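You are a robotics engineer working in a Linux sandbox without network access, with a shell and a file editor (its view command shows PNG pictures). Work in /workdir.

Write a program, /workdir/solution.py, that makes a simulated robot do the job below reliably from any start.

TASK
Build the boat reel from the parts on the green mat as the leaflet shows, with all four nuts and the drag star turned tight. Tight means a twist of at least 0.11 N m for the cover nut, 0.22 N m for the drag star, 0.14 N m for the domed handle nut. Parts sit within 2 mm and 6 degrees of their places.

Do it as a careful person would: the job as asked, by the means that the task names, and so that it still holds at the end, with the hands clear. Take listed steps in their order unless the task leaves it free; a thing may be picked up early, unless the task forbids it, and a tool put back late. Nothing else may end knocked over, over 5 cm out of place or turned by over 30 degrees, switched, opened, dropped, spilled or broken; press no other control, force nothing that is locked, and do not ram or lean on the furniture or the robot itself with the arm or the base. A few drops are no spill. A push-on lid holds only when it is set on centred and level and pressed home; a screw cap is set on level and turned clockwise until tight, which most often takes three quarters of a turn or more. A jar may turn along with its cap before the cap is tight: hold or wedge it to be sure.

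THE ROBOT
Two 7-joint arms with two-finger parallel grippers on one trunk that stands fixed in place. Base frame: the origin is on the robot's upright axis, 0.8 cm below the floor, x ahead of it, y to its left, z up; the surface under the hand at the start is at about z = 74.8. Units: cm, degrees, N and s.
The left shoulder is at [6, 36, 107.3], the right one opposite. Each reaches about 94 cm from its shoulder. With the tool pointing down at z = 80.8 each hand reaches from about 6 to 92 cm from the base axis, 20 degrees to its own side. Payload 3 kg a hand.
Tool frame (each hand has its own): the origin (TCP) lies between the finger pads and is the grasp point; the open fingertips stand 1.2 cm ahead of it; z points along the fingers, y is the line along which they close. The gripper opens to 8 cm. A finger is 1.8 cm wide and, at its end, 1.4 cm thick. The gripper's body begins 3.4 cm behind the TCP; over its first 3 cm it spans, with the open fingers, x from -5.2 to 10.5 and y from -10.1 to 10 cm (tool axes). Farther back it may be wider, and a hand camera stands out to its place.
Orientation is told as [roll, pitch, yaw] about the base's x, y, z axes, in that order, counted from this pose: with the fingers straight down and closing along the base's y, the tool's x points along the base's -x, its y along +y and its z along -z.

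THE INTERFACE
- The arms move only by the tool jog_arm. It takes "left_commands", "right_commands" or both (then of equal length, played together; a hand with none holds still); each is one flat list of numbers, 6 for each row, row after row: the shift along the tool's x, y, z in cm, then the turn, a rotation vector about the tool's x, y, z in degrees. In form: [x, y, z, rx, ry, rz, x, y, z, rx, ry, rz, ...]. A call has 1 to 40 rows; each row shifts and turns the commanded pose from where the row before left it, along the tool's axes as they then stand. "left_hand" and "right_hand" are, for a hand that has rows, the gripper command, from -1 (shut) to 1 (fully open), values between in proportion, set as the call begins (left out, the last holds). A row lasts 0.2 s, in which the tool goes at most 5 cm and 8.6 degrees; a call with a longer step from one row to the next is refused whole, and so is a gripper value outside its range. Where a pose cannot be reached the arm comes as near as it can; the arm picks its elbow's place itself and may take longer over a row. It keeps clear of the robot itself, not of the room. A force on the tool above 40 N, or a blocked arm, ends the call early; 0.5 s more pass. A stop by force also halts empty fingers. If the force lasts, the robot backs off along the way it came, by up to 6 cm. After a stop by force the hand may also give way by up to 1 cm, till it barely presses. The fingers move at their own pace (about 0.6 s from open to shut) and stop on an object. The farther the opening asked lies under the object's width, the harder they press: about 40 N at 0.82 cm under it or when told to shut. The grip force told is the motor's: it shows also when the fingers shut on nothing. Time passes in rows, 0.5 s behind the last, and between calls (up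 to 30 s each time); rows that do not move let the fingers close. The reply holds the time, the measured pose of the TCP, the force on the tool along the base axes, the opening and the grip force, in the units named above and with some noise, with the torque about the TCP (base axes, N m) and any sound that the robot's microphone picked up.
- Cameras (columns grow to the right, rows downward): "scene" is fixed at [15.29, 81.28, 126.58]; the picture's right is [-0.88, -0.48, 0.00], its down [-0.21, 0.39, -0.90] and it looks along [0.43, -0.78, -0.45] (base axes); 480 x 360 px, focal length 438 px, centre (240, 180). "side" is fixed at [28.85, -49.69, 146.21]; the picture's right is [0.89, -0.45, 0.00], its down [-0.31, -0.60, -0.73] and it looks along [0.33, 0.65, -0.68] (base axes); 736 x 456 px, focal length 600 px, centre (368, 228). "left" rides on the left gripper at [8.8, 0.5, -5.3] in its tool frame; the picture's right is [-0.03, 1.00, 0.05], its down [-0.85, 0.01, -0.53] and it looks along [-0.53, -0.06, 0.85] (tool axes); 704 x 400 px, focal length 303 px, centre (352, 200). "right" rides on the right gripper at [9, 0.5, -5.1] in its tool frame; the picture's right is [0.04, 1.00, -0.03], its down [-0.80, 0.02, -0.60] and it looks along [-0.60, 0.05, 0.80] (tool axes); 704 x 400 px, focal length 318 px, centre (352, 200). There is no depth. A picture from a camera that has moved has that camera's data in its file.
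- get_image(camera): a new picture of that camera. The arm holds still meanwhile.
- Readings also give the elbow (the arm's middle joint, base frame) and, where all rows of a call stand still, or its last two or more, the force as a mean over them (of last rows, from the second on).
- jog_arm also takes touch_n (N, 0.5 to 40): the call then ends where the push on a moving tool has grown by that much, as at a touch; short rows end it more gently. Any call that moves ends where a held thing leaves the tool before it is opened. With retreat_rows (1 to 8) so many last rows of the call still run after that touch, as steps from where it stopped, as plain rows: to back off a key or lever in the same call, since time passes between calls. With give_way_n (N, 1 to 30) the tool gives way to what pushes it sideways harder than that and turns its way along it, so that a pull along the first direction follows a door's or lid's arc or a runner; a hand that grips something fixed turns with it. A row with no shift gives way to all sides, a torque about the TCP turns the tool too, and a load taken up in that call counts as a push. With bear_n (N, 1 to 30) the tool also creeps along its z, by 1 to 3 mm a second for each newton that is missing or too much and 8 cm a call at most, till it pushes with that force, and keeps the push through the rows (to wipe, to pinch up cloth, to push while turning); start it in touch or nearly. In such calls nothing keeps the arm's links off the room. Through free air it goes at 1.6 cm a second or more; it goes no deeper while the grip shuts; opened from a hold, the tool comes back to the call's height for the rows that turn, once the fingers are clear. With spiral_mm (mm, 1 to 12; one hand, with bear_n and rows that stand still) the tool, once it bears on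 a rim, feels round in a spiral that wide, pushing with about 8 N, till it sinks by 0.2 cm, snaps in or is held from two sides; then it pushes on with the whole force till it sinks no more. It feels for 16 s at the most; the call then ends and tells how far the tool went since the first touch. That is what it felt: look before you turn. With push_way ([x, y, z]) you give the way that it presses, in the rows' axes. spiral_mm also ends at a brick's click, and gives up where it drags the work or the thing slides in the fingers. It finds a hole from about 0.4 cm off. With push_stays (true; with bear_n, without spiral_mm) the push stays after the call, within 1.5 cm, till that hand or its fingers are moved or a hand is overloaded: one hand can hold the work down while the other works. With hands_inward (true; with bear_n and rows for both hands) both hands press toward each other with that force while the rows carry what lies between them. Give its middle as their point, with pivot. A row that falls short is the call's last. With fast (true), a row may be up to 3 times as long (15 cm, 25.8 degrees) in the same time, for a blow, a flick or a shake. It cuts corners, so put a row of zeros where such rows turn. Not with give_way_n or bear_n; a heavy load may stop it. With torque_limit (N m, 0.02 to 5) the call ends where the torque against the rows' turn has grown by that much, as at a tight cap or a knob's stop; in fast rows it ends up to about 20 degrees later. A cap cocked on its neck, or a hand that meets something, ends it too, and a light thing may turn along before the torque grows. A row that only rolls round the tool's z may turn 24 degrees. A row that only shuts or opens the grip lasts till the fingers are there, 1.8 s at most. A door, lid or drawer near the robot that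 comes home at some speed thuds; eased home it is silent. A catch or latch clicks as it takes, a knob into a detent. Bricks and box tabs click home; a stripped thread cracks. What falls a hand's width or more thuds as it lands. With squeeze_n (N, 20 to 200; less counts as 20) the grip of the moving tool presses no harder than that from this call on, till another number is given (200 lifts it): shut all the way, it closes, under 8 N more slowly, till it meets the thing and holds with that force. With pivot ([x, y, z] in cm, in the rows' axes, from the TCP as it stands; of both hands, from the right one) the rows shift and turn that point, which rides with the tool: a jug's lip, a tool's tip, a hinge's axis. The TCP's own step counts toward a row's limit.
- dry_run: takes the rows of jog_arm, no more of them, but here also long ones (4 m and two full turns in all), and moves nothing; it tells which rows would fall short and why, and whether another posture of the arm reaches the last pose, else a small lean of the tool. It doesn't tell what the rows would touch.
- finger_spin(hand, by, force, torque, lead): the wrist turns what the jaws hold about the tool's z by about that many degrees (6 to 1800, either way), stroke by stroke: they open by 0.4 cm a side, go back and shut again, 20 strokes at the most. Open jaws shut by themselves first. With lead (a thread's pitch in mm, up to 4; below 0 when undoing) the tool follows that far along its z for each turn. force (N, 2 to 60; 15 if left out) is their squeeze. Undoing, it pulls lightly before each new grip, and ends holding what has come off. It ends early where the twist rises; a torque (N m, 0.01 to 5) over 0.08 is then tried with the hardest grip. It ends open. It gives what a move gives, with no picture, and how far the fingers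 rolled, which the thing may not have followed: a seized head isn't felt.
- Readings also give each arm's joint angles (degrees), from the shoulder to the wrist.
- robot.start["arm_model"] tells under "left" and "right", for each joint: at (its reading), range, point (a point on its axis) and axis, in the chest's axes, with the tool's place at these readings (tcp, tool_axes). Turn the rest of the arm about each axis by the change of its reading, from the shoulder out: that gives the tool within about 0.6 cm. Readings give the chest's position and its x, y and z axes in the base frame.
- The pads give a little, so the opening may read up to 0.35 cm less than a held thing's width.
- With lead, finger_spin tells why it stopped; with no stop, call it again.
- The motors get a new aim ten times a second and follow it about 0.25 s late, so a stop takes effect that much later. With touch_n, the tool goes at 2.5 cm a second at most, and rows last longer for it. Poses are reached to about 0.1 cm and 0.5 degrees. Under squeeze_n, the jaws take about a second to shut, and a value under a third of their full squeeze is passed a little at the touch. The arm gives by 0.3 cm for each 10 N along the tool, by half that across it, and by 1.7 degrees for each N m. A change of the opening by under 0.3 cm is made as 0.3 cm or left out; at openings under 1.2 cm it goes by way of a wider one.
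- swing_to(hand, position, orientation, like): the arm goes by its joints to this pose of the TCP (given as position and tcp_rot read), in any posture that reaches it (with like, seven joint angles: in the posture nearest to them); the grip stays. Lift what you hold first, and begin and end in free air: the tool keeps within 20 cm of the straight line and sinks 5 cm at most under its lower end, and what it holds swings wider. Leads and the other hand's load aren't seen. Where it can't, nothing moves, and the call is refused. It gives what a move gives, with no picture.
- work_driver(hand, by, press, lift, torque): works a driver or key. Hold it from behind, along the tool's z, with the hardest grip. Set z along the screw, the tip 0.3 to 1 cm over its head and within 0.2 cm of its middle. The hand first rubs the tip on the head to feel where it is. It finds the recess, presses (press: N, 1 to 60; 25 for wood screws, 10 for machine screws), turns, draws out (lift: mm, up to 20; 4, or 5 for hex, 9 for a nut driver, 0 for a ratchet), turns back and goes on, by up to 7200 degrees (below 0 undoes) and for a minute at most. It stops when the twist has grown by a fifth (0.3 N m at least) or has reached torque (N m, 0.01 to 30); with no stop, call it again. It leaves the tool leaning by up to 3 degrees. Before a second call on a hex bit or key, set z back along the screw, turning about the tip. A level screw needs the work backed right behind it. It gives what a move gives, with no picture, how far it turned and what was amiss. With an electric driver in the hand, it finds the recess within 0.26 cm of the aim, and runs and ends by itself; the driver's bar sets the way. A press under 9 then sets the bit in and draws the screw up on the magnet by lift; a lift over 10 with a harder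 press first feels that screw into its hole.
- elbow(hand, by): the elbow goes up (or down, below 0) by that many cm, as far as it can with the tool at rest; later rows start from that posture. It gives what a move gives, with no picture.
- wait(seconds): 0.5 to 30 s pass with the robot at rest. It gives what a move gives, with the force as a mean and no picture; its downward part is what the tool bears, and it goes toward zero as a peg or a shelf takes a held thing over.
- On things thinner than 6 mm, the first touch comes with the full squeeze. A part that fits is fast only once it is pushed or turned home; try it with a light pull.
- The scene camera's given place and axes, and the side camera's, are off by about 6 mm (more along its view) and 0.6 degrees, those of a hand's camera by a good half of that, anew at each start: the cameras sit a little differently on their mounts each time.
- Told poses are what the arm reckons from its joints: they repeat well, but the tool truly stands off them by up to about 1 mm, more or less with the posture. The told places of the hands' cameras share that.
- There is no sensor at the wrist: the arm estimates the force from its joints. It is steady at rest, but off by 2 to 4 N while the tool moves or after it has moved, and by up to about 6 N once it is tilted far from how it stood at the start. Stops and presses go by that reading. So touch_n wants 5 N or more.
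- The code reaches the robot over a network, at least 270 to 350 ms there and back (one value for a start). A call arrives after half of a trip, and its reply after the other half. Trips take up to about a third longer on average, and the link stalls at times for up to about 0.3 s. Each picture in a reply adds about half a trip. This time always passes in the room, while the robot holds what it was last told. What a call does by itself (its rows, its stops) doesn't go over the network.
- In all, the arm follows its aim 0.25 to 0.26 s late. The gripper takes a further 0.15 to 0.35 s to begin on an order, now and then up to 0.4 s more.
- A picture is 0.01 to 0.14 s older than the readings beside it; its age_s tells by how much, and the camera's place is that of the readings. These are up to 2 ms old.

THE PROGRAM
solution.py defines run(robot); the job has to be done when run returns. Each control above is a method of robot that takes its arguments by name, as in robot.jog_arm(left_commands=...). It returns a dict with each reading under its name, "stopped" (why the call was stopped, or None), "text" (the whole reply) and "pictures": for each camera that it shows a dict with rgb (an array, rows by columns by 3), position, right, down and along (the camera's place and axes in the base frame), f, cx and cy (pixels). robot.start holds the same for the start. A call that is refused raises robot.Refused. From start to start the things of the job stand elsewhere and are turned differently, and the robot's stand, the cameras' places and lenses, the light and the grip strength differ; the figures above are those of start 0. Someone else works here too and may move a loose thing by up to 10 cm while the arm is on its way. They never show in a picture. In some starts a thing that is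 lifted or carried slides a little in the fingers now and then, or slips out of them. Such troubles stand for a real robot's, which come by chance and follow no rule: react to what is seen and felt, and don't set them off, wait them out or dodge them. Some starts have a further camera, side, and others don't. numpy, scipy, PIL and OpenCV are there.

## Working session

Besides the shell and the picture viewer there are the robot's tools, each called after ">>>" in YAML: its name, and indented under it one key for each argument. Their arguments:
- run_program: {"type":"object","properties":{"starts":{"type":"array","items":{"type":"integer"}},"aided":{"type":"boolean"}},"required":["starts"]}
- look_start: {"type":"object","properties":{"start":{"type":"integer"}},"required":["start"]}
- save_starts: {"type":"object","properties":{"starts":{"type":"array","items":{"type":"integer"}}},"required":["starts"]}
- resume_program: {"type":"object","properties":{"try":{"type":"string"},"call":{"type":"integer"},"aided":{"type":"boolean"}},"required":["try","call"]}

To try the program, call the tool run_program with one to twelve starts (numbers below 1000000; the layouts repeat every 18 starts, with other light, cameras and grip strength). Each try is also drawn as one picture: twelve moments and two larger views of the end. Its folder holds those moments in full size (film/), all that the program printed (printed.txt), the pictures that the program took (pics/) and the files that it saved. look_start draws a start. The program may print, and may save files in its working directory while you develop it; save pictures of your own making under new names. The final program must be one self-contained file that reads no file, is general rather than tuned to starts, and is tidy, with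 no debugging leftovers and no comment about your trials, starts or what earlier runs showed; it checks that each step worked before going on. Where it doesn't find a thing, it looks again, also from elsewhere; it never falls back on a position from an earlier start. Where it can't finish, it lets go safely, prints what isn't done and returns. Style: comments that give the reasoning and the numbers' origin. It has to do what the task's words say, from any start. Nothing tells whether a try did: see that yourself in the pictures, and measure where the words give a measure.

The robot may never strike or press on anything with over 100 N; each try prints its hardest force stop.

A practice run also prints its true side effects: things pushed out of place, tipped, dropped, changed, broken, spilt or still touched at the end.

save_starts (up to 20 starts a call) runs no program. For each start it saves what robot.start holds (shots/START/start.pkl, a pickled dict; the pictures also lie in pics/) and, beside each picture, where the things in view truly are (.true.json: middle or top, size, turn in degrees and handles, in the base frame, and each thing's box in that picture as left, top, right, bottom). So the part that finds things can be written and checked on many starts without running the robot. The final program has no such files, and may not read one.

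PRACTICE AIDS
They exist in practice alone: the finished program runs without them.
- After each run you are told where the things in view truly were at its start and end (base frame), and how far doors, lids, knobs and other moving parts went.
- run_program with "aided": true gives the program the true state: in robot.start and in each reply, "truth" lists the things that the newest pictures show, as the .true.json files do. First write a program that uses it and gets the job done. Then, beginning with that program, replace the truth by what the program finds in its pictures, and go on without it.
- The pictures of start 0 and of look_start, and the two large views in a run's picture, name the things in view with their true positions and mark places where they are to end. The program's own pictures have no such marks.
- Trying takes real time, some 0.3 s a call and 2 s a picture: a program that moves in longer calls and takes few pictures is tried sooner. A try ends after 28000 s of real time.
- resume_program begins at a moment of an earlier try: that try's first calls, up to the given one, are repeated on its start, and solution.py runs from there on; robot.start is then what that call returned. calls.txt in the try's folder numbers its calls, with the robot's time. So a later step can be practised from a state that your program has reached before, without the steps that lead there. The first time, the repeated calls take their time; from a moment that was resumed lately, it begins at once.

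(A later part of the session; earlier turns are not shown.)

```bash
cd /workdir && cat src/30_vision.py src/35_search.py src/37_finding.py
```

```text
# ---------------------------------------------------------------- pictures and model fitting

def sample(image, uv):
    """Bilinear samples of an image at pixel places of any shape (..., 2)."""
    flat = np.asarray(uv, np.float32).reshape(-1, 2)
    grid = np.resize(flat, (len(flat) // 512 + 1, 512, 2))  # cv2.remap wants short rows
    out = cv2.remap(image, grid, None, cv2.INTER_LINEAR, borderMode=cv2.BORDER_REPLICATE)
    return out.reshape(-1, *image.shape[2:])[:len(flat)].reshape(np.shape(uv)[:-1] + image.shape[2:])


class Camera:
    """A hand camera. `correction` is how it truly sits against its told pose, `white` its
    colour cast and exposure."""

    def __init__(self, mount):
        self.told_mount, self.correction, self.white = mount, Pose(), np.zeros(3)

    @property
    def mount(self):
        return self.told_mount * self.correction


# Middle and spread of log(R/G) and log(B/G) against the stand's grey, and of log(G) against the mat.
COLOURS = {'mat': [(-0.37, -0.27, -0.1), (0.07, 0.1, 0.35)], 'gold': [(0.26, -0.87, 0.3), (0.09, 0.27, 0.3)],
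           'steel': [(0.03, -0.06, 0.55), (0.06, 0.07, 0.25)], 'dark': [(0.04, -0.05, -0.68), (0.06, 0.08, 0.25)],
           'red': [(0.63, -0.1, -0.2), (0.18, 0.08, 0.35)], 'blue': [(-0.28, 0.47, -0.38), (0.12, 0.13, 0.35)]}


def told_pose(picture):
    axes = np.array([picture['right'], picture['down'], picture['along']]).T
    return Pose(picture['position'], Rotation.from_matrix(axes).as_matrix())


class View:
    """One picture of a hand camera, prepared for edge work."""

    def __init__(self, picture, camera, opening):
        self.camera, self.told, self.f = camera, told_pose(picture), picture['f']
        self.centre = np.array([picture['cx'], picture['cy']]) - 0.5
        self.tool = self.told * camera.told_mount.inverse()
        self.opening = opening
        self.rgb = np.asarray(picture['rgb'])
        self.smooth = cv2.GaussianBlur(self.rgb.astype(np.float32), (0, 0), 0.6)
        self.clear = np.zeros(self.rgb.shape[:2], np.uint8)
        self.clear[3:-3, 3:-3] = 1
        for piece in finger_pieces(opening):
            hull = cv2.convexHull(np.rint(self.project(self.tool(piece))).astype(np.int32))
            cv2.fillConvexPoly(self.clear, hull, 0)
            cv2.polylines(self.clear, [hull], True, 0, 5)
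        self.fields = {}

    @property
    def pose(self):
        return self.told * self.camera.correction

    def project(self, points):
        pose = self.pose
        q = (np.asarray(points) - pose.p) @ pose.R
        return q[..., :2] / np.maximum(q[..., 2:], 0.5) * self.f + self.centre

    def rays(self, uv):
        R = self.pose.R
        return unit((np.asarray(uv, float) - self.centre) / self.f @ R[:, :2].T + R[:, 2])

    def shows(self, points):
        """Which points fall into the picture and not behind a finger."""
        return sample(self.clear, self.project(points)) > 0

    def with_fingers(self):
        """The same view with the fingers not masked."""
        view = copy.copy(self)
        view.clear = np.pad(np.ones_like(self.clear)[3:-3, 3:-3], 3)
        return view

    def tints(self, points):
        red, green, blue = np.moveaxis(np.log(sample(self.smooth, self.project(points)) + 8), -1, 0)
        return np.stack([red - green, blue - green, green], -1) - self.camera.white

    def unlike(self, points, colour):
        """By how many spreads the picture at these points differs from the colour."""
        middle, spread = COLOURS[colour]
        return norm((self.tints(points) - middle) / spread)

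    def visible(self, points, bodies):
        points = points[self.shows(points)]
        for body in bodies:
            points = points[~body.hides(points, self.pose.p)]
        return points

    def field(self, blur):
        """Edge directions as doubled angles; their length goes from 0 (plain) to 1 (clear edge)."""
        if blur not in self.fields:
            # On a log scale an edge is as strong in dim light as in bright.
            image = np.log(cv2.GaussianBlur(self.smooth, (0, 0), blur) + 25)
            gx = cv2.Sobel(image, cv2.CV_32F, 1, 0, scale=1 / 8)
            gy = cv2.Sobel(image, cv2.CV_32F, 0, 1, scale=1 / 8)
            xx, yy, xy = (gx * gx).mean(2), (gy * gy).mean(2), (gx * gy).mean(2)
            faint = 0.03 / (0.5 + blur)  # slope of a step of about a tenth in brightness
            self.fields[blur] = np.dstack([xx - yy, 2 * xy]) / (xx + yy + faint ** 2)[..., None]
        return self.fields[blur]

    def trace(self, body, rows):
        """Pixel places of edge samples, and their normals toward the edge's left side."""
        uv = self.project(body.point(rows[:, :3]))
        along = unit(self.project(body.point(rows[:, :3] + 0.01 * rows[:, 3:6])) - uv)
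        return uv, np.c_[along[:, 1], -along[:, 0]]

    def agreement(self, uv, normal, blur):
        """1 where the picture has an edge with that normal, 0 where plain, -1 where one crosses."""
        doubled = np.stack([normal[..., 0] ** 2 - normal[..., 1] ** 2,
                            2 * normal[..., 0] * normal[..., 1]], -1)
        return (sample(self.field(blur), uv) * doubled).sum(-1)

    def nearest_edges(self, uv, normal, bright, reach):
        """How far along each normal the likeliest edge lies, in px, and a weight for it."""
        steps = np.arange(-reach - 1, reach + 1.01, 0.25)
        sideways = np.c_[-normal[:, 1], normal[:, 0]]
        grid = (uv[:, None, None] + steps[None, :, None, None] * normal[:, None, None]
                + np.array([-1.0, 0, 1.0])[None, None, :, None] * sideways[:, None, None])
        profile = sample(self.smooth, grid).mean(2)
        profile /= profile.mean(1, keepdims=True) + 25
        slope = ndimage.gaussian_filter1d(profile, 2.0, axis=1, order=1, mode='nearest') * 4
        strength = np.sqrt((slope ** 2).mean(2))
        strength *= slope.mean(2) * bright[:, None] >= 0
        inner = strength[:, 1:-1]
        peaks = inner * (inner >= strength[:, :-2]) * (inner > strength[:, 2:]) * (abs(steps[1:-1]) <= reach)
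        i = np.arange(len(uv))
        best = (np.sqrt(peaks) * np.exp(-(steps[1:-1] / reach) ** 2)).argmax(1)
        a, b, c = strength[i, best], strength[i, best + 1], strength[i, best + 2]
        offset = steps[best + 1] + 0.125 * np.clip((c - a) / np.maximum(2 * b - a - c, 1e-9), -1, 1)
        return offset, np.clip((peaks[i, best] - 0.012) / 0.05, 0, 1)


def match(body, views, others=()):
    """How well the body's edges lie on the pictures' edges: about 0.8 if it is there, 0 if not."""
    scores = []
    for view in views:
        rows = body.edges(view, others)
        if len(rows):  # from close by, more blur evens out teeth and knurls
            blur = 0.6 if norm(view.pose.p - body.pose.p) > 19 else 1.0
            scores.append(view.agreement(*view.trace(body, rows), blur))
    scores = np.concatenate(scores) if scores else []
    return float(np.sum(scores) / (len(scores) + 5))


def adjust(scene, spread, reaches, guess=0.0):
    """Least squares on edge distances. scene(x) lists (view, body, others) for the unknowns x,
    which are expected within `spread` of 0. Returns x and its covariance."""
    spread = np.asarray(spread, float)
    x, normal_matrix = np.zeros(len(spread)) + guess, np.diag(spread ** -2.0)
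    for reach in reaches:
        found = []
        for view, body, others in scene(x):
            rows = body.edges(view, others)
            uv, normal = view.trace(body, rows)
            found.append((rows, normal, *view.nearest_edges(uv, normal, rows[:, 6], reach)))

        def across(y):
            return np.concatenate([(view.project(body.point(rows[:, :3])) * normal).sum(1)
                                   for (view, body, _), (rows, normal, _, _) in zip(scene(y), found)])

        here = across(x)
        jacobian = np.array([(across(x + 1e-3 * e) - here) / 1e-3 for e in np.eye(len(x))]).T
        offset = np.concatenate([f[2] for f in found])
        strength = np.concatenate([f[3] for f in found])
        step = np.zeros(len(x))
        for width in np.geomspace(reach, max(0.4, reach / 5), 6):
            weight = strength / (1 + ((offset - jacobian @ step) / width) ** 2) ** 2 / 0.5 ** 2
            normal_matrix = jacobian.T @ (jacobian * weight[:, None]) + np.diag(spread ** -2.0)
            step = np.linalg.solve(normal_matrix, jacobian.T @ (weight * offset) - x / spread ** 2)
        x = x + step
    return x, np.linalg.inv(normal_matrix)


def refine(body, views, others=(), rise=0.0, lean=0.0, spin=0.0, grow=0.0, reaches=(3, 2, 1.5), riders=()):
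    """Fits the body to the views. It may always shift sideways; rise (cm), lean and spin (degrees)
    and grow (share of its size) say how far it may change in those ways. Riders move with it."""
    spread = np.array([1.0, 1.0, rise, lean, lean, spin, grow])
    free = spread > 0

    def changed(x):
        y = np.zeros(7)
        y[free] = x
        R = body.pose.R @ turn(y[3:6])
        return Body(body.shape, Pose(body.pose.p + y[:3], R), body.scale * (1 + y[6]))

    def scene(x):
        trial = changed(x)
        group = [trial] + [rider.at(trial.pose * body.pose.inverse() * rider.pose) for rider in riders]
        return [(view, one, [*others, *(rest for rest in group if rest is not one)]) for view in views for one in group]

    return changed(adjust(scene, spread[free], reaches)[0])


def grid(reach, step, heights=(0,)):
    """Shifts on a level square grid."""
    line = np.arange(-int(reach / step), int(reach / step) + 1) * step
    return np.array(list(itertools.product(line, line, heights)))


def scan(bodies, views, shifts, others=(), blur=1.0):
    """Tries each of the bodies at each shift; returns the best match and the body so placed."""
    best = (-np.inf, bodies[0])
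    for body in bodies:
        total, count = np.zeros(len(shifts)), 5
        for view in views:
            rows = body.edges(view, others)
            rows = rows[::len(rows) * len(shifts) // 200000 + 1]
            uv = view.project(body.point(rows[:, :3])[None] + shifts[:, None])
            total += (view.agreement(uv, view.trace(body, rows)[1], blur) * sample(view.clear, uv)).sum(1)
            count += len(rows)
        if total.max() / count > best[0]:
            best = (total.max() / count, body.at(body.pose.moved(shifts[total.argmax()])))
    return best


class Plan:
    """A view redrawn as seen from straight above. Level circles at any height are circles in it."""

    def __init__(self, view, level, middle, half, cell):
        self.view, self.eye, self.level, self.cell = view, view.pose.p, level, cell
        line = np.arange(-half, half, cell)
        x, y = np.meshgrid(middle[0] + line, middle[1] + line)
        self.points = np.dstack([x, y, np.full_like(x, level)])
        self.seen = view.shows(self.points)
        image = np.log(cv2.GaussianBlur(sample(view.smooth, view.project(self.points)), (0, 0), 0.6) + 25)
        gx = cv2.Sobel(image, cv2.CV_32F, 1, 0, scale=1 / 8)
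        gy = cv2.Sobel(image, cv2.CV_32F, 0, 1, scale=1 / 8)
        xx, yy, xy = (gx * gx).mean(2), (gy * gy).mean(2), (gx * gy).mean(2)
        self.field = [part * self.seen / (xx + yy + 0.03 ** 2) for part in (xx - yy, 2 * xy)]

    def circles(self, z, radii, least, most=12):
        """(score, middle) of the places where concentric circles of these radii lie at height z."""
        grown = (self.eye[2] - self.level) / (self.eye[2] - z)
        radii = np.array(radii) * grown / self.cell
        n = int(radii.max()) + 2
        y, x = np.mgrid[-n:n + 1, -n:n + 1]
        rings = [np.maximum(0, 1 - abs(np.hypot(x, y) - r)) for r in radii]
        kernel, angle = np.mean([r / r.sum() for r in rings], axis=0), 2 * np.arctan2(y, x)
        score = (cv2.filter2D(self.field[0], -1, kernel * np.cos(angle), borderType=cv2.BORDER_CONSTANT)
                 + cv2.filter2D(self.field[1], -1, kernel * np.sin(angle), borderType=cv2.BORDER_CONSTANT))
        peaks = (score >= cv2.dilate(score, np.ones((9, 9)))) & (score > least)
        found = zip(score[peaks], self.eye + (self.points[peaks] - self.eye) / grown)
        return sorted(found, key=lambda f: -f[0])[:most]


def find_frame(view, level):
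    """The reel's frame in one view, as (match, body). Its size stands in for the unknown height."""
    plan = Plan(view, level + 2.4, (65, view.pose.p[1] / 3), 45, 0.15)
    seeds = [(score, middle, scale) for scale in np.arange(0.88, 1.1, 0.02)
             for score, middle in plan.circles(level + 2.4, np.array([5.17, 4.84]) * scale, 0.15, 2)]
    best = (0.0, None)
    for _, middle, scale in sorted(seeds, key=lambda seed: -seed[0])[:6]:
        turned = [Body(FRAME, Pose(middle - 2.4 * scale * UP, about_z(yaw)), scale) for yaw in range(0, 360, 5)]
        body = refine(scan(turned, [view], grid(0, 1))[1], [view], spin=5, grow=0.03)
        best = max(best, (match(body, [view]), body), key=lambda b: b[0])
    return best


def calibrated(camera, views, rough):
    """Sets the camera's correction and returns the frame. The hand's known shifts between the views give
    the frame's size and the camera's turn; the fingers in the pictures give the camera's place."""
    def scene(x):
        camera.correction = Pose(x[:3], turn(x[3:6]))
        frame = Body(FRAME, Pose(rough.pose.p + x[6:9], about_z(rough.pose.yaw + x[9])), rough.scale + x[10])
        return [(view, frame, ()) for view in views] + fingers

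    # The told camera pose is too far off for one edge search, so each thing is first found alone.
    camera.correction = Pose()
    fingers = [(view.with_fingers(), Body(pad_seams(view.opening), view.tool), ()) for view in views]
    shifts = grid(1.2, 0.06, np.arange(-1.2, 1.21, 0.06)) @ views[0].tool.R.T
    shift = shifts[sum(contrasts(view, seams, shifts) for view, seams, _ in fingers).argmax()]
    marks = [np.array([(*post, z) for post in POSTS for z in (2.4, 9)])] * len(views)
    marks += [np.array([(0, y, 0) for y in (-4, 4)])] * len(views)
    alone = [refine(scan([rough], [view], grid(2.0, 0.2, np.arange(-2, 2.1, 0.5)), blur=1.5)[1], [view],
                    rise=1, lean=1, spin=3, grow=0.03, reaches=(5, 3, 2, 1.5)) for view in views]
    alone += [seams.at(seams.pose.moved(shift)) for _, seams, _ in fingers]
    seen = [view.project(body.point(points)) for view, body, points in zip(views * 2, alone, marks)]
    spread = np.array([0.4] * 3 + [0.5] * 3 + [1, 1, 1, 2, 0.04])

    def misfit(x):
        return np.concatenate([(view.project(body.point(points)) - uv).ravel()
                               for (view, body, _), points, uv in zip(scene(x), marks, seen)] + [x / spread])

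    guess = optimize.least_squares(misfit, np.zeros(11), loss='soft_l1').x
    return scene(adjust(scene, spread, (2.5, 1.5, 1.5), guess)[0])[0][1]


def contrasts(view, body, shifts):
    """For each shift of the body, how large a step in brightness, of the right sign, its edges have."""
    rows = body.edges(view)[::2]
    step = 1.5 * view.trace(body, rows)[1]
    uv = view.project(body.point(rows[:, :3])[None] + shifts[:, None])
    image = np.log(view.smooth + 25)
    rise = sample(image, uv + step) - sample(image, uv - step)
    rise = np.where(rows[:, 6:], rise * rows[:, 6:], abs(rise)).mean(2)
    return (np.clip(rise, -0.4, 0.4) * sample(view.clear, uv)).sum(1)


# ---------------------------------------------------------------- finding things on the table

def balance(camera, views, frame):
    """Sets the camera's white from the stand's grey base and the mat round it."""
    base = frame.point([(x, y, 0.52) for x in np.arange(-5, 7, 0.5) for y in (-5.6, 5.6)])
    mat = frame.pose([heading(angle) * r for angle in range(0, 360, 6) for r in (10, 12, 14)])
    camera.white = np.zeros(3)
    grey, green = (np.median(np.vstack([view.tints(view.visible(points, [frame])) for view in views]), axis=0)
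                   for points in (base, mat))
    camera.white = np.array([*grey[:2], green[2]])


class Ground:
    """A map of the table: where the bare green mat was seen, and how far each place is off the mat."""
    CELL, HALF = 0.25, 55

    def __init__(self, frame, views):
        self.corner, self.level = frame.pose.p[:2] - self.HALF, frame.pose.p[2]
        x, y = np.meshgrid(*(start + np.arange(0, 2 * self.HALF, self.CELL) for start in self.corner))
        self.points = np.dstack([x, y, np.full_like(x, self.level)])
        self.green = np.zeros(x.shape, np.float32)
        self.update(views)
        mat = np.argwhere((self.room > 0.6) & (norm(self.points - frame.pose.p) < 42))[:, ::-1].astype(np.int32)
        if len(mat) * self.CELL ** 2 < 300:
            raise Failed('the green mat was not found')
        corners = np.rint(cv2.boxPoints(cv2.minAreaRect(mat))).astype(np.int32)
        inside = cv2.fillConvexPoly(np.zeros(x.shape, np.uint8), corners, 1)
        off_mat = ndimage.distance_transform_edt(1 - inside) - ndimage.distance_transform_edt(inside)
        self.off_mat = (off_mat * self.CELL).astype(np.float32)

    def update(self, views):
        """Each place gets the share of the views that see it green; those from straight above count most."""
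        total, green = np.full_like(self.green, 1e-3), self.green * 1e-3
        for view in views:
            weight = view.shows(self.points) * np.exp(-(norm(self.points[..., :2] - view.pose.p[:2]) / 13) ** 2)
            total += weight
            green += weight * (view.unlike(self.points, 'mat') < 3)
        self.green = green / total
        self.room = (ndimage.distance_transform_edt(self.green > 0.4) * self.CELL).astype(np.float32)

    def beyond(self, points):
        """How far the points are outside the mat's edge; below 0 on it."""
        return sample(self.off_mat, (points[..., :2] - self.corner) / self.CELL)

    def free(self, points):
        """How far the points are from the nearest place that is not bare mat."""
        return sample(self.room, (points[..., :2] - self.corner) / self.CELL)

    def spots(self, radius, known):
        """Places where something of about that size, and not a known body, covers the mat; the likeliest first."""
        covered, width = (1 - self.green) * (self.off_mat < 0), 0.6 * radius / self.CELL
        for body in known:
            hull = cv2.convexHull(np.rint((body.skin[:, :2] - self.corner) / self.CELL).astype(np.int32))
            cv2.fillConvexPoly(covered, hull, 0)
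            cv2.polylines(covered, [hull], True, 0, 3)
        blob = cv2.GaussianBlur(covered, (0, 0), width) - 1.5 * cv2.GaussianBlur(covered, (0, 0), 2.5 * width)
        peaks = (blob >= cv2.dilate(blob, np.ones((7, 7)))) & (blob > 0.1)
        return self.points[peaks][np.argsort(-blob[peaks])]


def raised_points(views, ground):
    """Marks that stand above the table beside the mat, each placed by two views."""
    sift, found, points = cv2.SIFT_create(600), [], [np.zeros((0, 3))]
    for view in views:
        keys, looks = sift.detectAndCompute(cv2.cvtColor(view.rgb, cv2.COLOR_RGB2GRAY), view.clear)
        if len(keys) > 2:
            found.append((view.pose.p, view.rays([key.pt for key in keys]), looks))
    for (a, rays_a, looks_a), (b, rays_b, looks_b) in itertools.combinations(found, 2):
        pairs = [(m.queryIdx, m.trainIdx) for m, second in cv2.BFMatcher().knnMatch(looks_a, looks_b, k=2)
                 if m.distance < 0.75 * second.distance]
        if pairs:
            u, v = rays_a[[i for i, _ in pairs]], rays_b[[j for _, j in pairs]]
            across = np.cross(u, v)
            depth = (np.cross(b - a, v) * across).sum(1) / np.maximum(norm(across), 1e-6) ** 2
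            meet = (norm(across) > 0.15) & (abs(unit(across) @ (b - a)) < 0.3) & (depth > 8) & (depth < 60)
            points.append((a + u * depth[:, None])[meet])
    points = np.unique(np.round(np.vstack(points), 1), axis=0)
    return points[(points[:, 2] > ground.level + 1.5) & (ground.beyond(points) > 0)]


def find_leaflets(views, ground):
    """The leaflets are printed boards, 31 cm tall, that lean back by 31 degrees: planes through many marks."""
    points, boards = raised_points(views, ground), []
    while len(points) >= 15:
        planes = []
        for yaw in range(-45, 46):
            axes = about_z(yaw) @ turn([0, 31, 0])
            depths = np.sort(points @ axes[:, 0])
            counts = np.searchsorted(depths, depths + 0.6) - np.arange(len(depths))
            planes.append((counts.max(), yaw, depths[counts.argmax()] + 0.3, axes))
        count, _, depth, axes = max(planes)
        if count < 15:
            break
        local = points @ axes
        low, high = np.percentile(local[abs(local[:, 0] - depth) < 0.3], [2, 98], axis=0)
        foot = axes @ (depth, 0, (ground.level - depth * axes[2, 0]) / axes[2, 2])
        board = Body(Shape([Block((0, low[1] - 5, 0), (3, high[1] + 5, 33))]), Pose(foot, axes))  # 5 cm of blank margin
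        edge = board.point(spaced((0, low[1], 0), (0, high[1], 0), 1))
        if ground.beyond(edge).min() > -1.5 and min((high - low)[1:]) > 5:
            boards.append(board)
        points = points[abs(local[:, 0] - depth) > 2]
    return boards


def nearest_views(views, points, others, most=3):
    """The nearest views that show nearly all of the points."""
    views = sorted(views, key=lambda view: norm(view.pose.p - points[0]))
    return list(itertools.islice((view for view in views if len(view.visible(points, others)) > 0.7 * len(points)), most))


def likeness(kind, body, views, others):
    """How well the body's edges and colour fit: about 0.8 where the part is, under 0.4 elsewhere."""
    unlike = np.concatenate([view.unlike(view.visible(body.point(kind.paint), [body, *others]), kind.colour)
                             for view in views])
    off_colour = np.percentile(unlike, 35) if len(unlike) > 5 and body.pose.tilt < 50 else 0
    sharpness = 0.7 if kind is RATCHET else 1.0  # its teeth are too fine for the pixels
    return match(body, views, others) / sharpness - np.clip(0.08 * (off_colour - 2.5), 0, 0.5)


def toothed(body, view):
    """Near 1 if 14 teeth show round the top's rim: this tells the pinion from the sleeve and the nuts."""
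    rim = body.point([heading(angle) * 0.79 + body.shape.bound.z1 * UP for angle in np.arange(112) * 360 / 112])
    waves = abs(np.fft.rfft(view.tints(rim)[:, 2])) ** 2
    return waves[14] / waves[8:21].sum()


def examined(kind, body, views, others, lean):
    """(likeness, body) after a fit to the views."""
    body = refine(body, views, others, rise=0.3, lean=lean, spin=kind.spin)
    # Each posture of the arm puts its view up to a millimetre off.
    alone = [refine(body, [view], others, reaches=(2, 1.5)) for view in views]
    score = np.mean([likeness(kind, own, [view], others) - max(0, norm(own.pose.p - body.pose.p) - 0.1)
                     for own, view in zip(alone, views)]) - 0.1 * (len(views) < 2)
    if kind in (PINION, SLEEVE, NUT) and body.pose.tilt < 50:
        teeth = max(toothed(own, view) for own, view in zip(alone, views))
        score -= np.clip((0.5 - teeth) * (1 if kind is PINION else -1), 0, 0.3)
    return score, body


def level_finds(kind, plans, frame, others):
    """(likeness, body) for the places where the part may stand level."""
    scale, seeds, finds = frame.scale, [], []
    # The two flat rings come on pegs 2 cm high; a small part may lie on something 1 cm thick.
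    feet = (0, 1, 2) if kind in (RATCHET, DISC) else (0, 1) if kind.radius < 3 else (0.1,)
    for plan, foot in itertools.product(plans, feet):
        for score, mark in plan.circles(frame.pose.p[2] + (foot + kind.mark[2]) * scale, np.array(kind.radii) * scale, 0.2):
            if np.percentile(plan.view.unlike(mark + (kind.paint - kind.mark) * scale, kind.colour), 35) < 4:
                seeds.append((score, mark))
    seeds.sort(key=lambda seed: -seed[0])
    turns = kind.turns() + [R @ about_z(180) for R in kind.turns() if kind is HANDLE]
    while seeds and len(finds) < 14:
        mark = seeds[0][1]
        seeds = [seed for seed in seeds if norm(seed[1] - mark) > 0.7]
        views = nearest_views([plan.view for plan in plans], mark + (kind.paint - kind.mark) * scale, [frame])
        if views:
            bodies = [Body(kind.shape, Pose(mark - R @ kind.mark * scale, R), scale) for R in turns]
            finds.append(examined(kind, scan(bodies, views, grid(0.3, 0.1))[1], views, others, 3))
            if finds[-1][0] > 0.6:  # the seeds for other heights of the same thing lie close by
                seeds = [seed for seed in seeds if norm(seed[1] - mark) > 1.5]
    return finds


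def leaning_find(kind, spot, views, frame, others):
    """(likeness, body) of the part as it would lean or lie on its side near the spot."""
    views = nearest_views(views, spot + grid(1, 1, [1]), [frame], 4)
    if not views:
        return 0.0, None
    tilts = (0, 20, 40, 90) if kind.radius < 1.2 else (0, 20, 40)
    leans = [turn(heading(way) * tilt) for tilt in tilts for way in range(0, 360 if tilt else 1, 600 // max(tilt, 20) + 8)]
    bodies = []
    for lean, spin in itertools.product(leans, kind.turns(max(12, (kind.period or 0) / 12))):
        body = Body(kind.shape, Pose(R=lean @ spin), frame.scale)
        bodies.append(body.at(body.pose.moved(spot - (*body.middle[:2], body.skin[:, 2].min()))))
    reach = 0.6 + 0.5 * kind.radius
    body = scan(bodies, views, grid(reach, reach / 9, (0, 0.5)), others, 1.5)[1]
    return examined(kind, refine(body, views, others, 0.3, 10, kind.spin, reaches=(5, 4)), views, others, 10)
```

```bash
cd /workdir && cat src/40_arm.py src/50_bench.py src/60_parts.py
```

```text
# ---------------------------------------------------------------- one arm

DOWN = np.diag([-1.0, 1.0, -1.0])  # tool axes at roll = pitch = yaw = 0
STILL = [0.0] * 6
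# Lengths from robot.start["arm_model"]: shoulder to elbow, elbow to wrist, and from the wrist
# to the TCP along and across the tool; the forearm's roll axis is 12.1 degrees off its length.
UPPER_ARM, FOREARM, WRIST_ALONG, WRIST_ACROSS, FOREARM_SKEW = 32.66, 39.28, 20.7, 8.8, 12.1


def tool_axes(yaw, tilt=0.0):
    """Fingers down, turned by yaw, then tilted about the closing line toward the camera's side."""
    return about_z(yaw) @ DOWN @ turn([0, tilt, 0])


class Arm:
    """Moves one arm to poses in the base frame and keeps its latest readings."""

    def __init__(self, robot, name):
        self.robot, self.name, self.side = robot, name, 1 if name == 'left' else -1
        self.shoulder = np.add(robot.start['chest position'], robot.start['arm_model'][name]['point'][0])
        self.roll_range = robot.start['arm_model'][name]['range'][6]
        self.read(robot.start)
        self.aim = self.pose  # the commanded pose, from which jog_arm counts
        picture = robot.start['pictures'].get(name) or self.picture()
        self.camera = Camera(self.pose.inverse() * told_pose(picture))
        self.load = None  # the held part's body, in the tool frame
        self.frame = None  # the reel's frame as this arm's camera places it
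        self.first_views = []  # the pictures that the camera was calibrated from

    def read(self, reply):
        def own(key):
            return np.array(reply[f'{self.name}_{key}'], float)

        R = Rotation.from_euler('xyz', own('tcp_rot'), degrees=True).as_matrix() @ DOWN
        self.pose, self.force, self.torque = Pose(own('position'), R), own('force'), own('ft_torque')
        self.opening, self.grip_force = float(own('gripper_width')), float(own('grip_force'))
        self.joints, self.elbow = own('joint angles'), own('elbow')
        return reply

    def picture(self):
        return self.robot.get_image(camera=self.name)['pictures'][self.name]

    def look(self):
        return View(self.picture(), self.camera, self.opening)

    def posture(self, tool):
        """With the elbow up: the wrist's place, its bend (joint 6) and its roll (joint 7)."""
        z, forearm = tool.R[:, 2], unit((tool.p - self.shoulder) * (1, 1, 0))
        for _ in range(5):
            out = unit(forearm - z * (forearm @ z))
            wrist = tool.p - WRIST_ALONG * z - WRIST_ACROSS * out
            reach, line = norm(wrist - self.shoulder), unit(wrist - self.shoulder)
            cosine = (reach ** 2 + FOREARM ** 2 - UPPER_ARM ** 2) / (2 * reach * FOREARM)
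            dip = math.acos(np.clip(cosine, -1, 1)) + math.radians(FOREARM_SKEW)
            forearm = unit(forearm + 3 * (line * math.cos(dip) - unit(UP - line * line[2]) * math.sin(dip)))
        bend = math.degrees(math.acos(np.clip(forearm @ z, -1, 1))) * np.sign(np.cross(z, out) @ np.cross(line, UP))
        roll = -self.side * math.degrees(math.atan2(out @ tool.R[:, 1], -out @ tool.R[:, 0]))
        middle = np.mean(self.roll_range)
        return wrist, bend, middle + wrap(roll - middle)

    def spare(self, tool):
        """How far the pose keeps off the arm's limits: 0 just within them, 1 at ease."""
        wrist, bend, roll = self.posture(tool)
        return min(UPPER_ARM + FOREARM - 0.5 - norm(wrist - self.shoulder), (norm((wrist - self.shoulder)[:2]) - 21) / 2,
                   (bend - 6) / 4, 166 - bend, (roll - self.roll_range[0] - 6) / 6, (self.roll_range[1] - 6 - roll) / 6)

    def strain(self, tool):
        """A cost that grows toward the arm's limits."""
        spare = self.spare(tool)
        return 1.5 / spare if spare > 0.3 else np.inf

    def between(self, a, b, step=4.0, twist=7.5):
        """Poses from a (not included) to b, rolling the way round that joint 7 allows."""
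        lean = rotvec_of(swing(a.R[:, 2], b.R[:, 2]))
        expected = (self.side * (self.posture(a)[2] - self.posture(b)[2])
                    + azimuth(a.p - self.shoulder) - azimuth(b.p - self.shoulder))
        roll = expected + wrap(rotvec_of((turn(lean) @ a.R).T @ b.R)[2] - expected)
        n = max(1, math.ceil(max(norm(b.p - a.p) / step, math.hypot(norm(lean), roll) / twist)))
        return [Pose(a.p + (b.p - a.p) * t, turn(lean * t) @ a.R @ about_z(roll * t))
                for t in np.arange(1, n + 1) / n]

    def jog(self, rows, opening=None, **options):
        if opening is not None:
            options[self.name + '_hand'] = float(np.clip(opening / 4 - 1, -1, 1))
        options[self.name + '_commands'] = [float(x) for row in rows for x in row]
        return self.read(self.robot.jog_arm(**options))

    def follow(self, poses, rest=0, **options):
        """Runs through the poses, then rests for some rows. False if it stopped or fell short."""
        poses = list(poses) + [poses[-1]] * rest
        for first in range(0, len(poses), 40):
            rows = []
            for pose in poses[first:first + 40]:
                # jog_arm keeps two decimals; what a row loses by that is made up in the next.
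                step = self.aim.inverse() * pose
                rows.append(np.round([*step.p, *rotvec_of(step.R)], 2))
                self.aim = self.aim * Pose(rows[-1][:3], turn(rows[-1][3:]))
            reply = self.jog(rows, **options)
            miss = self.aim.inverse() * self.pose
            if reply['stopped'] or 'out of reach' in reply['text'] or norm(miss.p) > 1.2:
                self.aim = self.pose
                return False
        return True

    def go(self, goal, step=4.0, **options):
        return self.follow(self.between(self.aim, goal, step), **options)

    def shift(self, way, step=4.0, **options):
        return self.go(self.aim.moved(way), step, **options)

    def corrected(self, goal):
        """The aim for a goal, allowing for how far friction leaves the tool behind its aim."""
        return Pose(self.aim.p + goal.p - self.pose.p, goal.R @ self.pose.R.T @ self.aim.R)

    def steer(self, goal, step=1.0, **options):
        return self.go(self.corrected(goal), step, **options)

    def grip(self, opening):
        """Sets the opening and waits till the fingers stand."""
        self.jog([STILL] * 3, opening=opening)
        for _ in range(5):
            before = self.opening
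            if abs(before - opening) < 0.1 or (opening == 0 and self.grip_force > 20):
                break
            self.jog([STILL] * 2)
            if abs(self.opening - before) < 0.03:
                break

    def spiral(self, force, width):
        """Lets the arm feel round for the hole under the held part, and push it in with that force."""
        self.jog([STILL] * 5, bear_n=force, spiral_mm=10 * width, push_way=[float(x) for x in -UP @ self.aim.R])
        self.aim = self.pose

    def check_load(self):
        if self.load and self.opening < 0.3:
            self.load = None
            raise Lost('it slipped out of the fingers')

    def lift_elbow(self):
        """The elbow drifts sideways as the arm works; poses repeat best with it on top."""
        across = unit(np.cross(UP, self.posture(self.pose)[0] - self.shoulder))
        if abs((self.elbow - self.shoulder) @ across) > 7:
            try:
                self.read(self.robot.elbow(hand=self.name, by=15))
            except self.robot.Refused:
                pass


# ---------------------------------------------------------------- the bench

class Bench:
    """What is known to stand on the table, and moves that keep clear of it."""

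    def __init__(self, robot):
        self.robot = robot
        self.arms = [Arm(robot, 'left'), Arm(robot, 'right')]
        self.active = None
        self.frame = None
        self.ground = None
        self.leaflets = []
        self.parts = kit()
        self.move = None  # the Move under way

    @property
    def level(self):
        return self.frame.pose.p[2]

    def bodies(self, but=()):
        return [self.frame, *self.leaflets, *(p.body for p in self.parts if p.body and p not in but)]

    def gap(self, points, but=()):
        """The least distance from the points to anything known on the table."""
        return min(body.gap(points) for body in self.bodies(but))

    def is_free(self, arm, tool, margin):
        """Whether the hand can pass this pose at speed."""
        points = tool(np.vstack([HOUSING[::3], finger_points(arm.opening)[::4], *([arm.load.skin] if arm.load else [])]))
        if self.ground:
            # The parts' board is 2.5 cm high, and a loose part may have been moved anywhere on the mat.
            # Off the mat stand the neighbours' things and leaflets.
            beyond = self.ground.beyond(points)
            loose = max([2.5] + [p.kind.height * p.body.scale for p in self.parts if p.body and not p.done])
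            floor = np.where(beyond > 1, np.minimum(11 + beyond, 24), loose)
        else:
            # Nothing on the mat is taller than the frame; the leaflet leans away from 16 cm behind that.
            floor = np.clip((self.frame.local(points)[:, 0] - 16) / math.tan(math.radians(31)), 11.5, 27)
        return (points[:, 2] - floor).min() > self.level + margin and self.gap(points) > margin

    def route(self, arm, goal):
        """The lowest free way to the goal: straight, or up, across and down."""
        start = arm.aim
        stops = [[start, goal]]
        for z in np.arange(min(start.p[2], goal.p[2]) + 2, self.level + 36, 2.0):
            stops.append([start] + [end.moved(UP * (z - end.p[2])) for end in (start, goal) if z > end.p[2]] + [goal])
        # Where the way would stretch or fold the arm too far, pass a pose in mid reach.
        way = unit(unit((start.p - arm.shoulder) * (1, 1, 0)) + unit((goal.p - arm.shoulder) * (1, 1, 0)))
        roll = (arm.posture(start)[2] + arm.posture(goal)[2]) / 2
        middle = Pose([*(arm.shoulder + 55 * way)[:2], self.level + 28], tool_axes(azimuth(way) + arm.side * roll))
        stops += [[start, start.moved(UP * rise), middle, goal.moved(UP * rise), goal] for rise in (0, 5, 10, 15, 20)]
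        for corners in stops:
            legs = [arm.between(a, b) for a, b in zip(corners, corners[1:])]
            if not all(arm.spare(pose) > 0 for leg in legs for pose in leg):
                continue
            # Straight up from the start and down to the goal was checked when these were chosen.
            across = [pose for a, b in zip(corners, corners[1:]) if norm((a.p - b.p)[:2]) + norm(a.R - b.R).sum() > 0.01
                      for pose in [a] + arm.between(a, b, 2.0)]
            if all(self.is_free(arm, pose, 1.6) for pose in across):
                return [pose for leg in legs for pose in leg + leg[-1:]]
        return None

    def travel(self, arm, goal):
        for _ in range(3):
            poses = self.route(arm, goal)
            if poses is None:
                break
            arrived = arm.follow(poses, rest=1)
            arm.check_load()
            arm.lift_elbow()
            if arrived:
                return
        raise Failed(f'the {arm.name} hand found no way')

    def park(self, arm):
        way = arm.side * 35
        self.travel(arm, Pose([*(arm.shoulder + 42 * heading(way))[:2], self.level + 34], tool_axes(way)))

    def use(self, arm):
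        """Parks the other arm out to its own side, and calibrates this one's camera at first use."""
        if arm is not self.active:
            self.park(self.arms[arm is self.arms[0]])
            self.active = arm
        if arm.frame is None:
            self.calibrate(arm)
        for part in self.parts:
            if part.done:
                part.body = part.body.at(arm.frame.pose * self.frame.pose.inverse() * part.body.pose)
        self.frame = arm.frame

    def locate_frame(self):
        """Looks from where the hands start, and if need be from high above the table's middle."""
        level = 74.0  # the surface's told height is 74.8, give or take a centimetre or two
        found = [find_frame(arm.look(), level) for arm in self.arms]
        for x, arm in itertools.product((58, 46, 68), self.arms):
            if max(score for score, _ in found) > 0.5:
                break
            arm.go(Pose((x, 18 * arm.side, level + 36), tool_axes(0, 20)), rest=1)
            found.append(find_frame(arm.look(), level))
        score, frame = max(found, key=lambda f: f[0])
        if score < 0.5:
            raise Failed('the frame was not found')
        self.frame = frame

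    def overhead(self, arm, eyes):
        """Tool poses, all turned alike, that put the camera at these places looking down, or as
        much nearer to the shoulder as the reach demands."""
        way, now = azimuth(eyes[0] - arm.shoulder), arm.posture(arm.aim)[2]
        rolls = sorted((-180, -135, -90, -45, 0, 45, 90), key=lambda roll: abs(roll - now) + roll % 180)
        for back, tilt, roll in itertools.product(range(0, 24, 2), (32, 22, 10), rolls):
            axes = tool_axes(way + arm.side * roll, tilt)
            poses = [Pose(eye - back * heading(way) - axes @ arm.camera.mount.p, axes) for eye in eyes]
            if all(arm.spare(pose) > 1 and self.is_free(arm, pose, 2.0) for pose in poses):
                return poses
        return []

    def calibrate(self, arm):
        """Takes pictures of the frame from five places, each with another opening of the fingers."""
        ahead = unit((self.frame.pose.p - arm.shoulder) * (1, 1, 0))
        axes = np.array([ahead, np.cross(UP, ahead), UP])
        eyes = self.frame.pose.p + np.array([(0, 0, 36), (-2, 10, 27), (4, 0, 26), (-2, -10, 27), (-5, 0, 24)]) @ axes
        views = []
        for pose, opening in zip(self.overhead(arm, eyes), (0.5, 2.0, 4.0, 6.0, 8.0)):
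            self.travel(arm, pose)
            arm.grip(opening)
            views.append(arm.look())
        if not views:
            raise Failed(f'the {arm.name} camera cannot be brought over the frame')
        self.frame = arm.frame = calibrated(arm.camera, views, self.frame)
        balance(arm.camera, views, arm.frame)
        arm.first_views = views

    def look_down(self, eyes):
        """Pictures from above these places, each taken by the arm whose shoulder is nearer."""
        views = []
        for arm in sorted(self.arms, key=lambda arm: arm is not self.active):
            for eye in eyes:
                if arm is min(self.arms, key=lambda arm: norm(eye - arm.shoulder)):
                    self.use(arm)
                    for pose in self.overhead(arm, [eye]):
                        self.travel(arm, pose)
                        views.append(arm.look())
        return views

    def survey(self):
        """Pictures of the whole mat, from a ring of places round the frame."""
        ring = [(10, 0), (10, 22), (-3, 22), (-16, 22), (-16, 0), (-16, -22), (-3, -22), (10, -22)]
        return self.look_down([self.frame.pose([x, y, 26]) for x, y in ring])


# ---------------------------------------------------------------- the parts and their places

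class Part:
    """One part of the kit. seat: its place in the frame's axes. entry: the height in those axes at
    which its foot first meets what guides it."""

    def __init__(self, kind, at, z, entry, thread=None):
        self.kind, self.seat, self.entry, self.thread = kind, np.array([*at, z]), entry, thread
        self.body = None  # where it is; None while that is not known, or while it is held
        self.last_seen = None
        self.blocked = []  # tool poses that met something unknown on the way down to it
        self.done = False

    def release(self, tips):
        """The height at which it is let go. Over the drive shaft the palm would meet the shaft's tip
        with the fingertips at 10.4, so a ring is let go well down the shaft and slides the rest."""
        return max(self.seat[2], 10.95 - tips) if tuple(self.seat[:2]) == SHAFT else self.seat[2]

    def pose_on(self, frame, yaw, z):
        return Pose(frame.point([*self.seat[:2], z]), frame.pose.R @ about_z(yaw))

    def seated(self, frame, yaw):
        return Body(self.kind.shape, self.pose_on(frame, yaw, self.seat[2]), frame.scale)


class Thread:
    """start: height at which it takes. pitch in cm. torque: the twist that counts as tight, in N m."""

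    def __init__(self, start, pitch, torque):
        self.start, self.pitch, self.torque = start, pitch, torque


def kit():
    """The parts in the leaflet's order. Each seat's height is the sum of what lies under it."""
    middle, post_tips, shaft_tip = (0, 0), 11.5, 15.0
    return [Part(BEARING, middle, 2.35, 2.72), Part(SPOOL, middle, 2.55, 3.35), Part(BRIDGE, middle, 7.6, post_tips),
            Part(RATCHET, SHAFT, 8.0, shaft_tip), Part(PINION, middle, 8.0, 9.65), Part(GEAR, SHAFT, 8.4, shaft_tip),
            Part(DISC, SHAFT, 9.4, shaft_tip), Part(PLATE, SHAFT, 9.6, shaft_tip), Part(COVER, middle, 8.0, shaft_tip),
            *(Part(NUT, post, 10.6, post_tips, Thread(11.03, 0.08, 0.11)) for post in POSTS),
            Part(SLEEVE, SHAFT, 10.5, shaft_tip), Part(STAR, SHAFT, 12.2, shaft_tip, Thread(12.65, 0.1, 0.22)),
            Part(HANDLE, SHAFT, 13.4, shaft_tip), Part(CAP, SHAFT, 14.0, shaft_tip, Thread(14.42, 0.08, 0.14))]


def find_parts(bench, views):
    """Looks in the views for each part whose place is not known."""
    frame, ground = bench.frame, bench.ground
    plans = [Plan(view, bench.level + 1.2, view.pose.p, 22, 0.09) for view in views]

    def missing():
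        return {part.kind: part for part in bench.parts[::-1] if part.body is None}

    def is_new(point):
        return ground.beyond(point) < 9 and all(body.gap(point[None]) > 0.05 and norm((body.middle - point)[:2]) > 0.7
                                                for body in bench.bodies())

    def take(finds, least):
        # The neighbours' kits have parts that look much the same, so those on the mat come first.
        finds.sort(key=lambda f: 0.02 * max(0, ground.beyond(f[2].middle)) - f[1])
        for kind, score, body in finds:
            if kind in missing() and score > least and is_new(body.middle):
                debug('found', kind, score, body)  #DBG
                missing()[kind].body = body if body.pose.tilt > 10 else body.at(Pose(body.pose.p, about_z(body.pose.yaw)))

    take([(kind, *find) for kind in missing() for find in level_finds(kind, plans, frame, bench.bodies())], 0.6)
    for kind in missing():  # what is left may be half hidden by another part, or not lie level
        level = sorted(level_finds(kind, plans, frame, bench.bodies()), key=lambda f: -f[0])
        spots = [np.array([*body.middle[:2], bench.level]) for _, body in level if is_new(body.middle)][:3]
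        spots += list(ground.spots(kind.radius, bench.bodies())[:4])
        leaning = [leaning_find(kind, spot, views, frame, bench.bodies()) for spot in spots]
        take([(kind, score, body) for score, body in level + leaning if body], 0.5)


def take_stock(bench):
    """Maps the table and finds all loose parts afresh."""
    views = bench.survey()
    if bench.ground is None:
        more = [view for arm in bench.arms for view in arm.first_views]
        bench.ground = Ground(bench.frame, views + more)
        bench.leaflets = find_leaflets(views + more, bench.ground)
        views += more[1::7]
    else:
        bench.ground.update(views)
    for part in bench.parts:
        if not part.done:
            part.body = None
    find_parts(bench, views)


def search_for(bench, part):
    """Looks for a part round the place where it was last seen, then over the whole mat."""
    if part.last_seen is not None:
        middle = np.array([*part.last_seen[:2], bench.level + 25])
        views = bench.look_down([middle + 7 * heading(way) for way in (60, 180, 300)])
        bench.ground.update(views)
        find_parts(bench, views)
    if part.body is None:
        take_stock(bench)
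    if part.body is None:
        raise Failed('it was not found')
```

```bash
cd /workdir && cat src/70_plan.py; cat dev/d.sh; ls runs | tail -30
```

```text
# ---------------------------------------------------------------- choosing the grip

ENTER, LEAVE = 1.3, 0.8  # how much wider than the part the fingers are as they come and as they go
ANY_YAW = np.arange(2.5, 360, 5)
SEAT_YAWS = {BRIDGE: [0], COVER: [0], HANDLE: [-90, 90]}  # the handle's slot fits the flats of the shaft


class Grip:
    """A hold at a yaw and a tilt of the hand. With `rake` the wide open hand comes down that far
    off along its closing line, so that one finger draws the part in."""

    def __init__(self, hold, scale, yaw, tilt, rake=0.0):
        self.hold, self.tilt, self.rake = hold, tilt, rake
        self.width = hold.width * scale
        self.opening = self.width + ENTER + 2 * abs(rake)
        self.under = TIP * math.cos(math.radians(tilt)) + 0.9 * abs(math.sin(math.radians(tilt)))  # fingertips' lowest edge
        self.pose = Pose(np.array([*hold.at, hold.tips]) * scale + self.under * UP, tool_axes(yaw, tilt))

    def tool_at(self, body, level):
        """Where the open hand stands to take the body, with the fingertips not below the table."""
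        tool = body.pose * self.pose * Pose((0, self.rake, 0))
        return tool.moved(max(0, level + self.under - tool.p[2]) * UP)


class Move:
    """How a part is carried: by which arm, from which of its like poses, in which grip, and at which
    yaw against the frame it is set down. stroke: how far the hand can turn clockwise from there."""

    def __init__(self, part, arm, body, grip, yaw, stroke, cost):
        self.part, self.arm, self.body, self.grip = part, arm, body, grip
        self.yaw, self.stroke, self.cost = yaw, stroke, cost

    def tool_for(self, frame, z):
        """Where the hand has to stand for the held part's foot to be at that height over its place."""
        return self.part.pose_on(frame, self.yaw, z) * self.arm.load.pose.inverse()

    def height(self, frame):
        """The height of the held part's foot, in the frame's axes."""
        return frame.local((self.arm.pose * self.arm.load.pose).p)[2]


def pose_costs(bench, tool, openings, but):
    """For each arm, how unwelcome this pose of the hand is; infinite if it won't do."""
    strain = np.array([max(arm.strain(tool), arm.strain(tool.moved(8 * UP))) for arm in bench.arms])
    if strain.min() == np.inf:
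        return strain
    housing, fingers = tool(HOUSING), tool(np.vstack([finger_points(opening) for opening in spaced(*openings, 2.5)]))
    gap = min(bench.gap(np.vstack([housing, fingers]), but), housing[:, 2].min() - bench.level - 0.5)
    if gap < 0.12 or fingers[:, 2].min() < bench.level - 0.25:
        return strain + np.inf
    # What is not bare mat may be a board or a neighbour's thing: better not to come down on it.
    low, tips = housing[housing[:, 2] < bench.level + 12], fingers[fingers[:, 2] < bench.level + 1.5]
    overhang = max(0, bench.ground.beyond(low).max() - 1) if len(low) else 0
    covered = (bench.ground.free(tips) < 0.3).mean() if len(tips) else 0
    return strain + 2 * max(0, 1.5 - gap) ** 3 + 0.3 * overhang + 4 * math.sqrt(covered)


def stroke_options(bench, part, grip):
    """For each arm the (cost, yaw, stroke) of the longest free clockwise turn of a screwed part."""
    tools = [[part.pose_on(bench.frame, yaw, z) * grip.pose for z in (part.seat[2], part.thread.start)] for yaw in ANY_YAW]
    costs = np.array([np.max([pose_costs(bench, tool, (grip.width, grip.width + LEAVE), [part]) for tool in pair], axis=0)
                      for pair in tools])
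    options = []
    for arm, own in zip(bench.arms, costs.T):
        clockwise = sorted(range(len(tools)), key=lambda i: -arm.side * arm.posture(tools[i][0])[2])
        runs = [list(run) for free, run in itertools.groupby(clockwise, lambda i: own[i] < np.inf) if free]
        run = max(runs, key=len, default=[0])
        run = run[max(0, len(run) - 53) // 2:][:53]  # 260 degrees are enough
        stroke = 5 * (len(run) - 1)
        cost = 600 / stroke + abs(grip.tilt) / 3 if stroke >= 30 + (part.kind.period or 0) else np.inf
        options.append((cost, ANY_YAW[run[0]], stroke))
    return options


def endings(bench, part, grip, spot):
    """For each arm the best (cost, yaw, stroke) for setting the part down in this grip."""
    if spot is None and part.thread:
        return stroke_options(bench, part, grip)
    if spot is None:
        yaws = SEAT_YAWS.get(part.kind, ANY_YAW)
        poses = [part.pose_on(bench.frame, yaw, part.release(grip.hold.tips)) for yaw in yaws]
    else:  # the handle is laid pointing at the reel, so that the hand can later stand across it
        yaws = azimuth(bench.frame.local(spot)) + (np.array([0, 180]) if part.kind is HANDLE else ANY_YAW[::4])
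        poses = [Pose(spot, bench.frame.pose.R @ about_z(yaw)) for yaw in yaws]
        poses = [pose.moved(max(0, -grip.hold.tips) * UP) for pose in poses]
    costs = np.array([pose_costs(bench, pose * grip.pose, (grip.width, grip.width + LEAVE), [part]) for pose in poses])
    return [(own.min(), yaws[own.argmin()], 0) for own in costs.T]


def grips(kind, scale, aside):
    """(cost, grip, yaws of the part's like poses) for the ways to take it, the plainest first."""
    found = []
    for hold in kind.holds if aside else kind.holds[:1]:
        if hold.closing or kind.period in (180, 360):
            likes, closing = range(0, 360, kind.period), hold.closing or range(0, 360, 10)
        else:  # a round part has a like pose for each way that the hand may come
            likes, closing = range(0, 360, kind.period or 10), [0]
        rake = (7.9 - ENTER - hold.width * scale) / 2
        rakes = (0, rake, -rake) if aside and kind.radius < 2 and hold.tips > 0 else [0]
        for tilt, yaw, rake in itertools.product((0, 6, -6, 12, -12, 18, -18, 24, 30, 38, 46), closing, rakes):
            # A tilt leaves less of the pads on the part; one below 0 also lowers the camera toward its level.
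            cost = max(tilt / 12, -tilt / 6) ** 1.5 + 5 * bool(rake) + 2 * (hold is not kind.holds[0])
            if aside or tilt == 0 or kind is not BEARING:  # the bearing needs a straight push
                found.append((cost, Grip(hold, scale, yaw, tilt, rake), likes))
    return sorted(found, key=lambda f: f[0])


def plan(bench, part, spot=None):
    """The best Move that takes the part to its seat, or to a spot on the mat; None if there is none."""
    best, move = np.inf, None
    for grip_cost, grip, likes in grips(part.kind, bench.frame.scale, spot is not None):
        ends = None
        for like in likes if grip_cost < best else ():
            body = part.body.at(part.body.pose * Pose(R=about_z(like)))
            tool = grip.tool_at(body, bench.level)
            costs = grip_cost + pose_costs(bench, tool, (grip.width, grip.opening), [part])
            costs += 3 * sum(abs(tool.R[:, 1] @ old.R[:, 1]) ** 4 + max(0, tool.R[:, 0] @ old.R[:, 0]) for old in part.blocked)
            if costs.min() >= best or body.gap(tool(HOUSING)) < 0.3:
                continue
            ends = ends or endings(bench, part, grip, spot)
            for arm, cost, (end_cost, end_yaw, stroke) in zip(bench.arms, costs, ends):
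                cost += end_cost + 0.5 * (arm is not bench.active)
                if cost < best:
                    best, move = cost, Move(part, arm, body, grip, end_yaw, stroke, cost)
    return move


def cost_ahead(bench, part, body):
    """What it will cost to fit the part from that pose, once the parts before it are on the reel."""
    future, index = copy.copy(bench), bench.parts.index(part)
    future.parts = [copy.copy(each) for each in bench.parts]
    for earlier in future.parts[:index]:
        earlier.body = earlier.seated(bench.frame, SEAT_YAWS.get(earlier.kind, ANY_YAW)[0])
    future.parts[index].body = body
    move = plan(future, future.parts[index])
    return move.cost if move else np.inf


def free_spots(bench, part):
    """Places on the bare mat with room for the part and the fingers, which both hands reach; the best first."""
    spots = []
    for spot in bench.ground.points[::8, ::8].reshape(-1, 3)[bench.ground.room[::8, ::8].ravel() > part.kind.radius + 1]:
        room = min(bench.ground.free(spot), *(norm((body.skin - spot)[:, :2]).min() for body in bench.bodies([part])))
        reach = max(norm((spot - arm.shoulder)[:2]) for arm in bench.arms)
        if room > part.kind.radius + 1:
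            near_frame = max(0, 15 - norm(spot - bench.frame.pose.p))
            spots.append((0.3 * max(0, reach - 72) + 0.3 * near_frame - min(room - part.kind.radius, 5), len(spots), spot))
    return [spot for *_, spot in sorted(spots)[:3]]


def in_the_way(bench, part):
    """A loose part that lies on this one or leans over it."""
    lifted = np.vstack([part.body.skin + rise * UP for rise in (0.5, 0.7, 0.9, 1.1, 1.5, 2.0)])
    return next((other for other in bench.parts if other is not part and other.body and not other.done
                 and other.body.gap(lifted) < -0.06 and other.body.middle[2] > part.body.middle[2] + 0.3), None)


#!/bin/bash
# d.sh run start from to [width]
sed -n "/$3/,/$4/{p;/$4/q}" /workdir/runs/$(printf %03d $1)_start$2/dbg.txt | sed 's/  */ /g;s/stopped in row/row/;s/(\(right\|left\) hand)//;s/T \[[^]]*\]//;s/; the commanded pose is now the measured one//;s/, /,/g' | cut -c1-${5:-170}
006_start4
007_start3
008_start14
009_start13
009_start2
009_start6
009_start9
010_start10
010_start14
010_start16
011_start16
012_start16
013_start16
014_start16
015_start16
016_start18
016_start19
016_start20
016_start21
016_start22
016_start23
016_start24
016_start25
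016_start26
017_start18
017_start21
018_start21
019_start21
020_start21
021_start18
```

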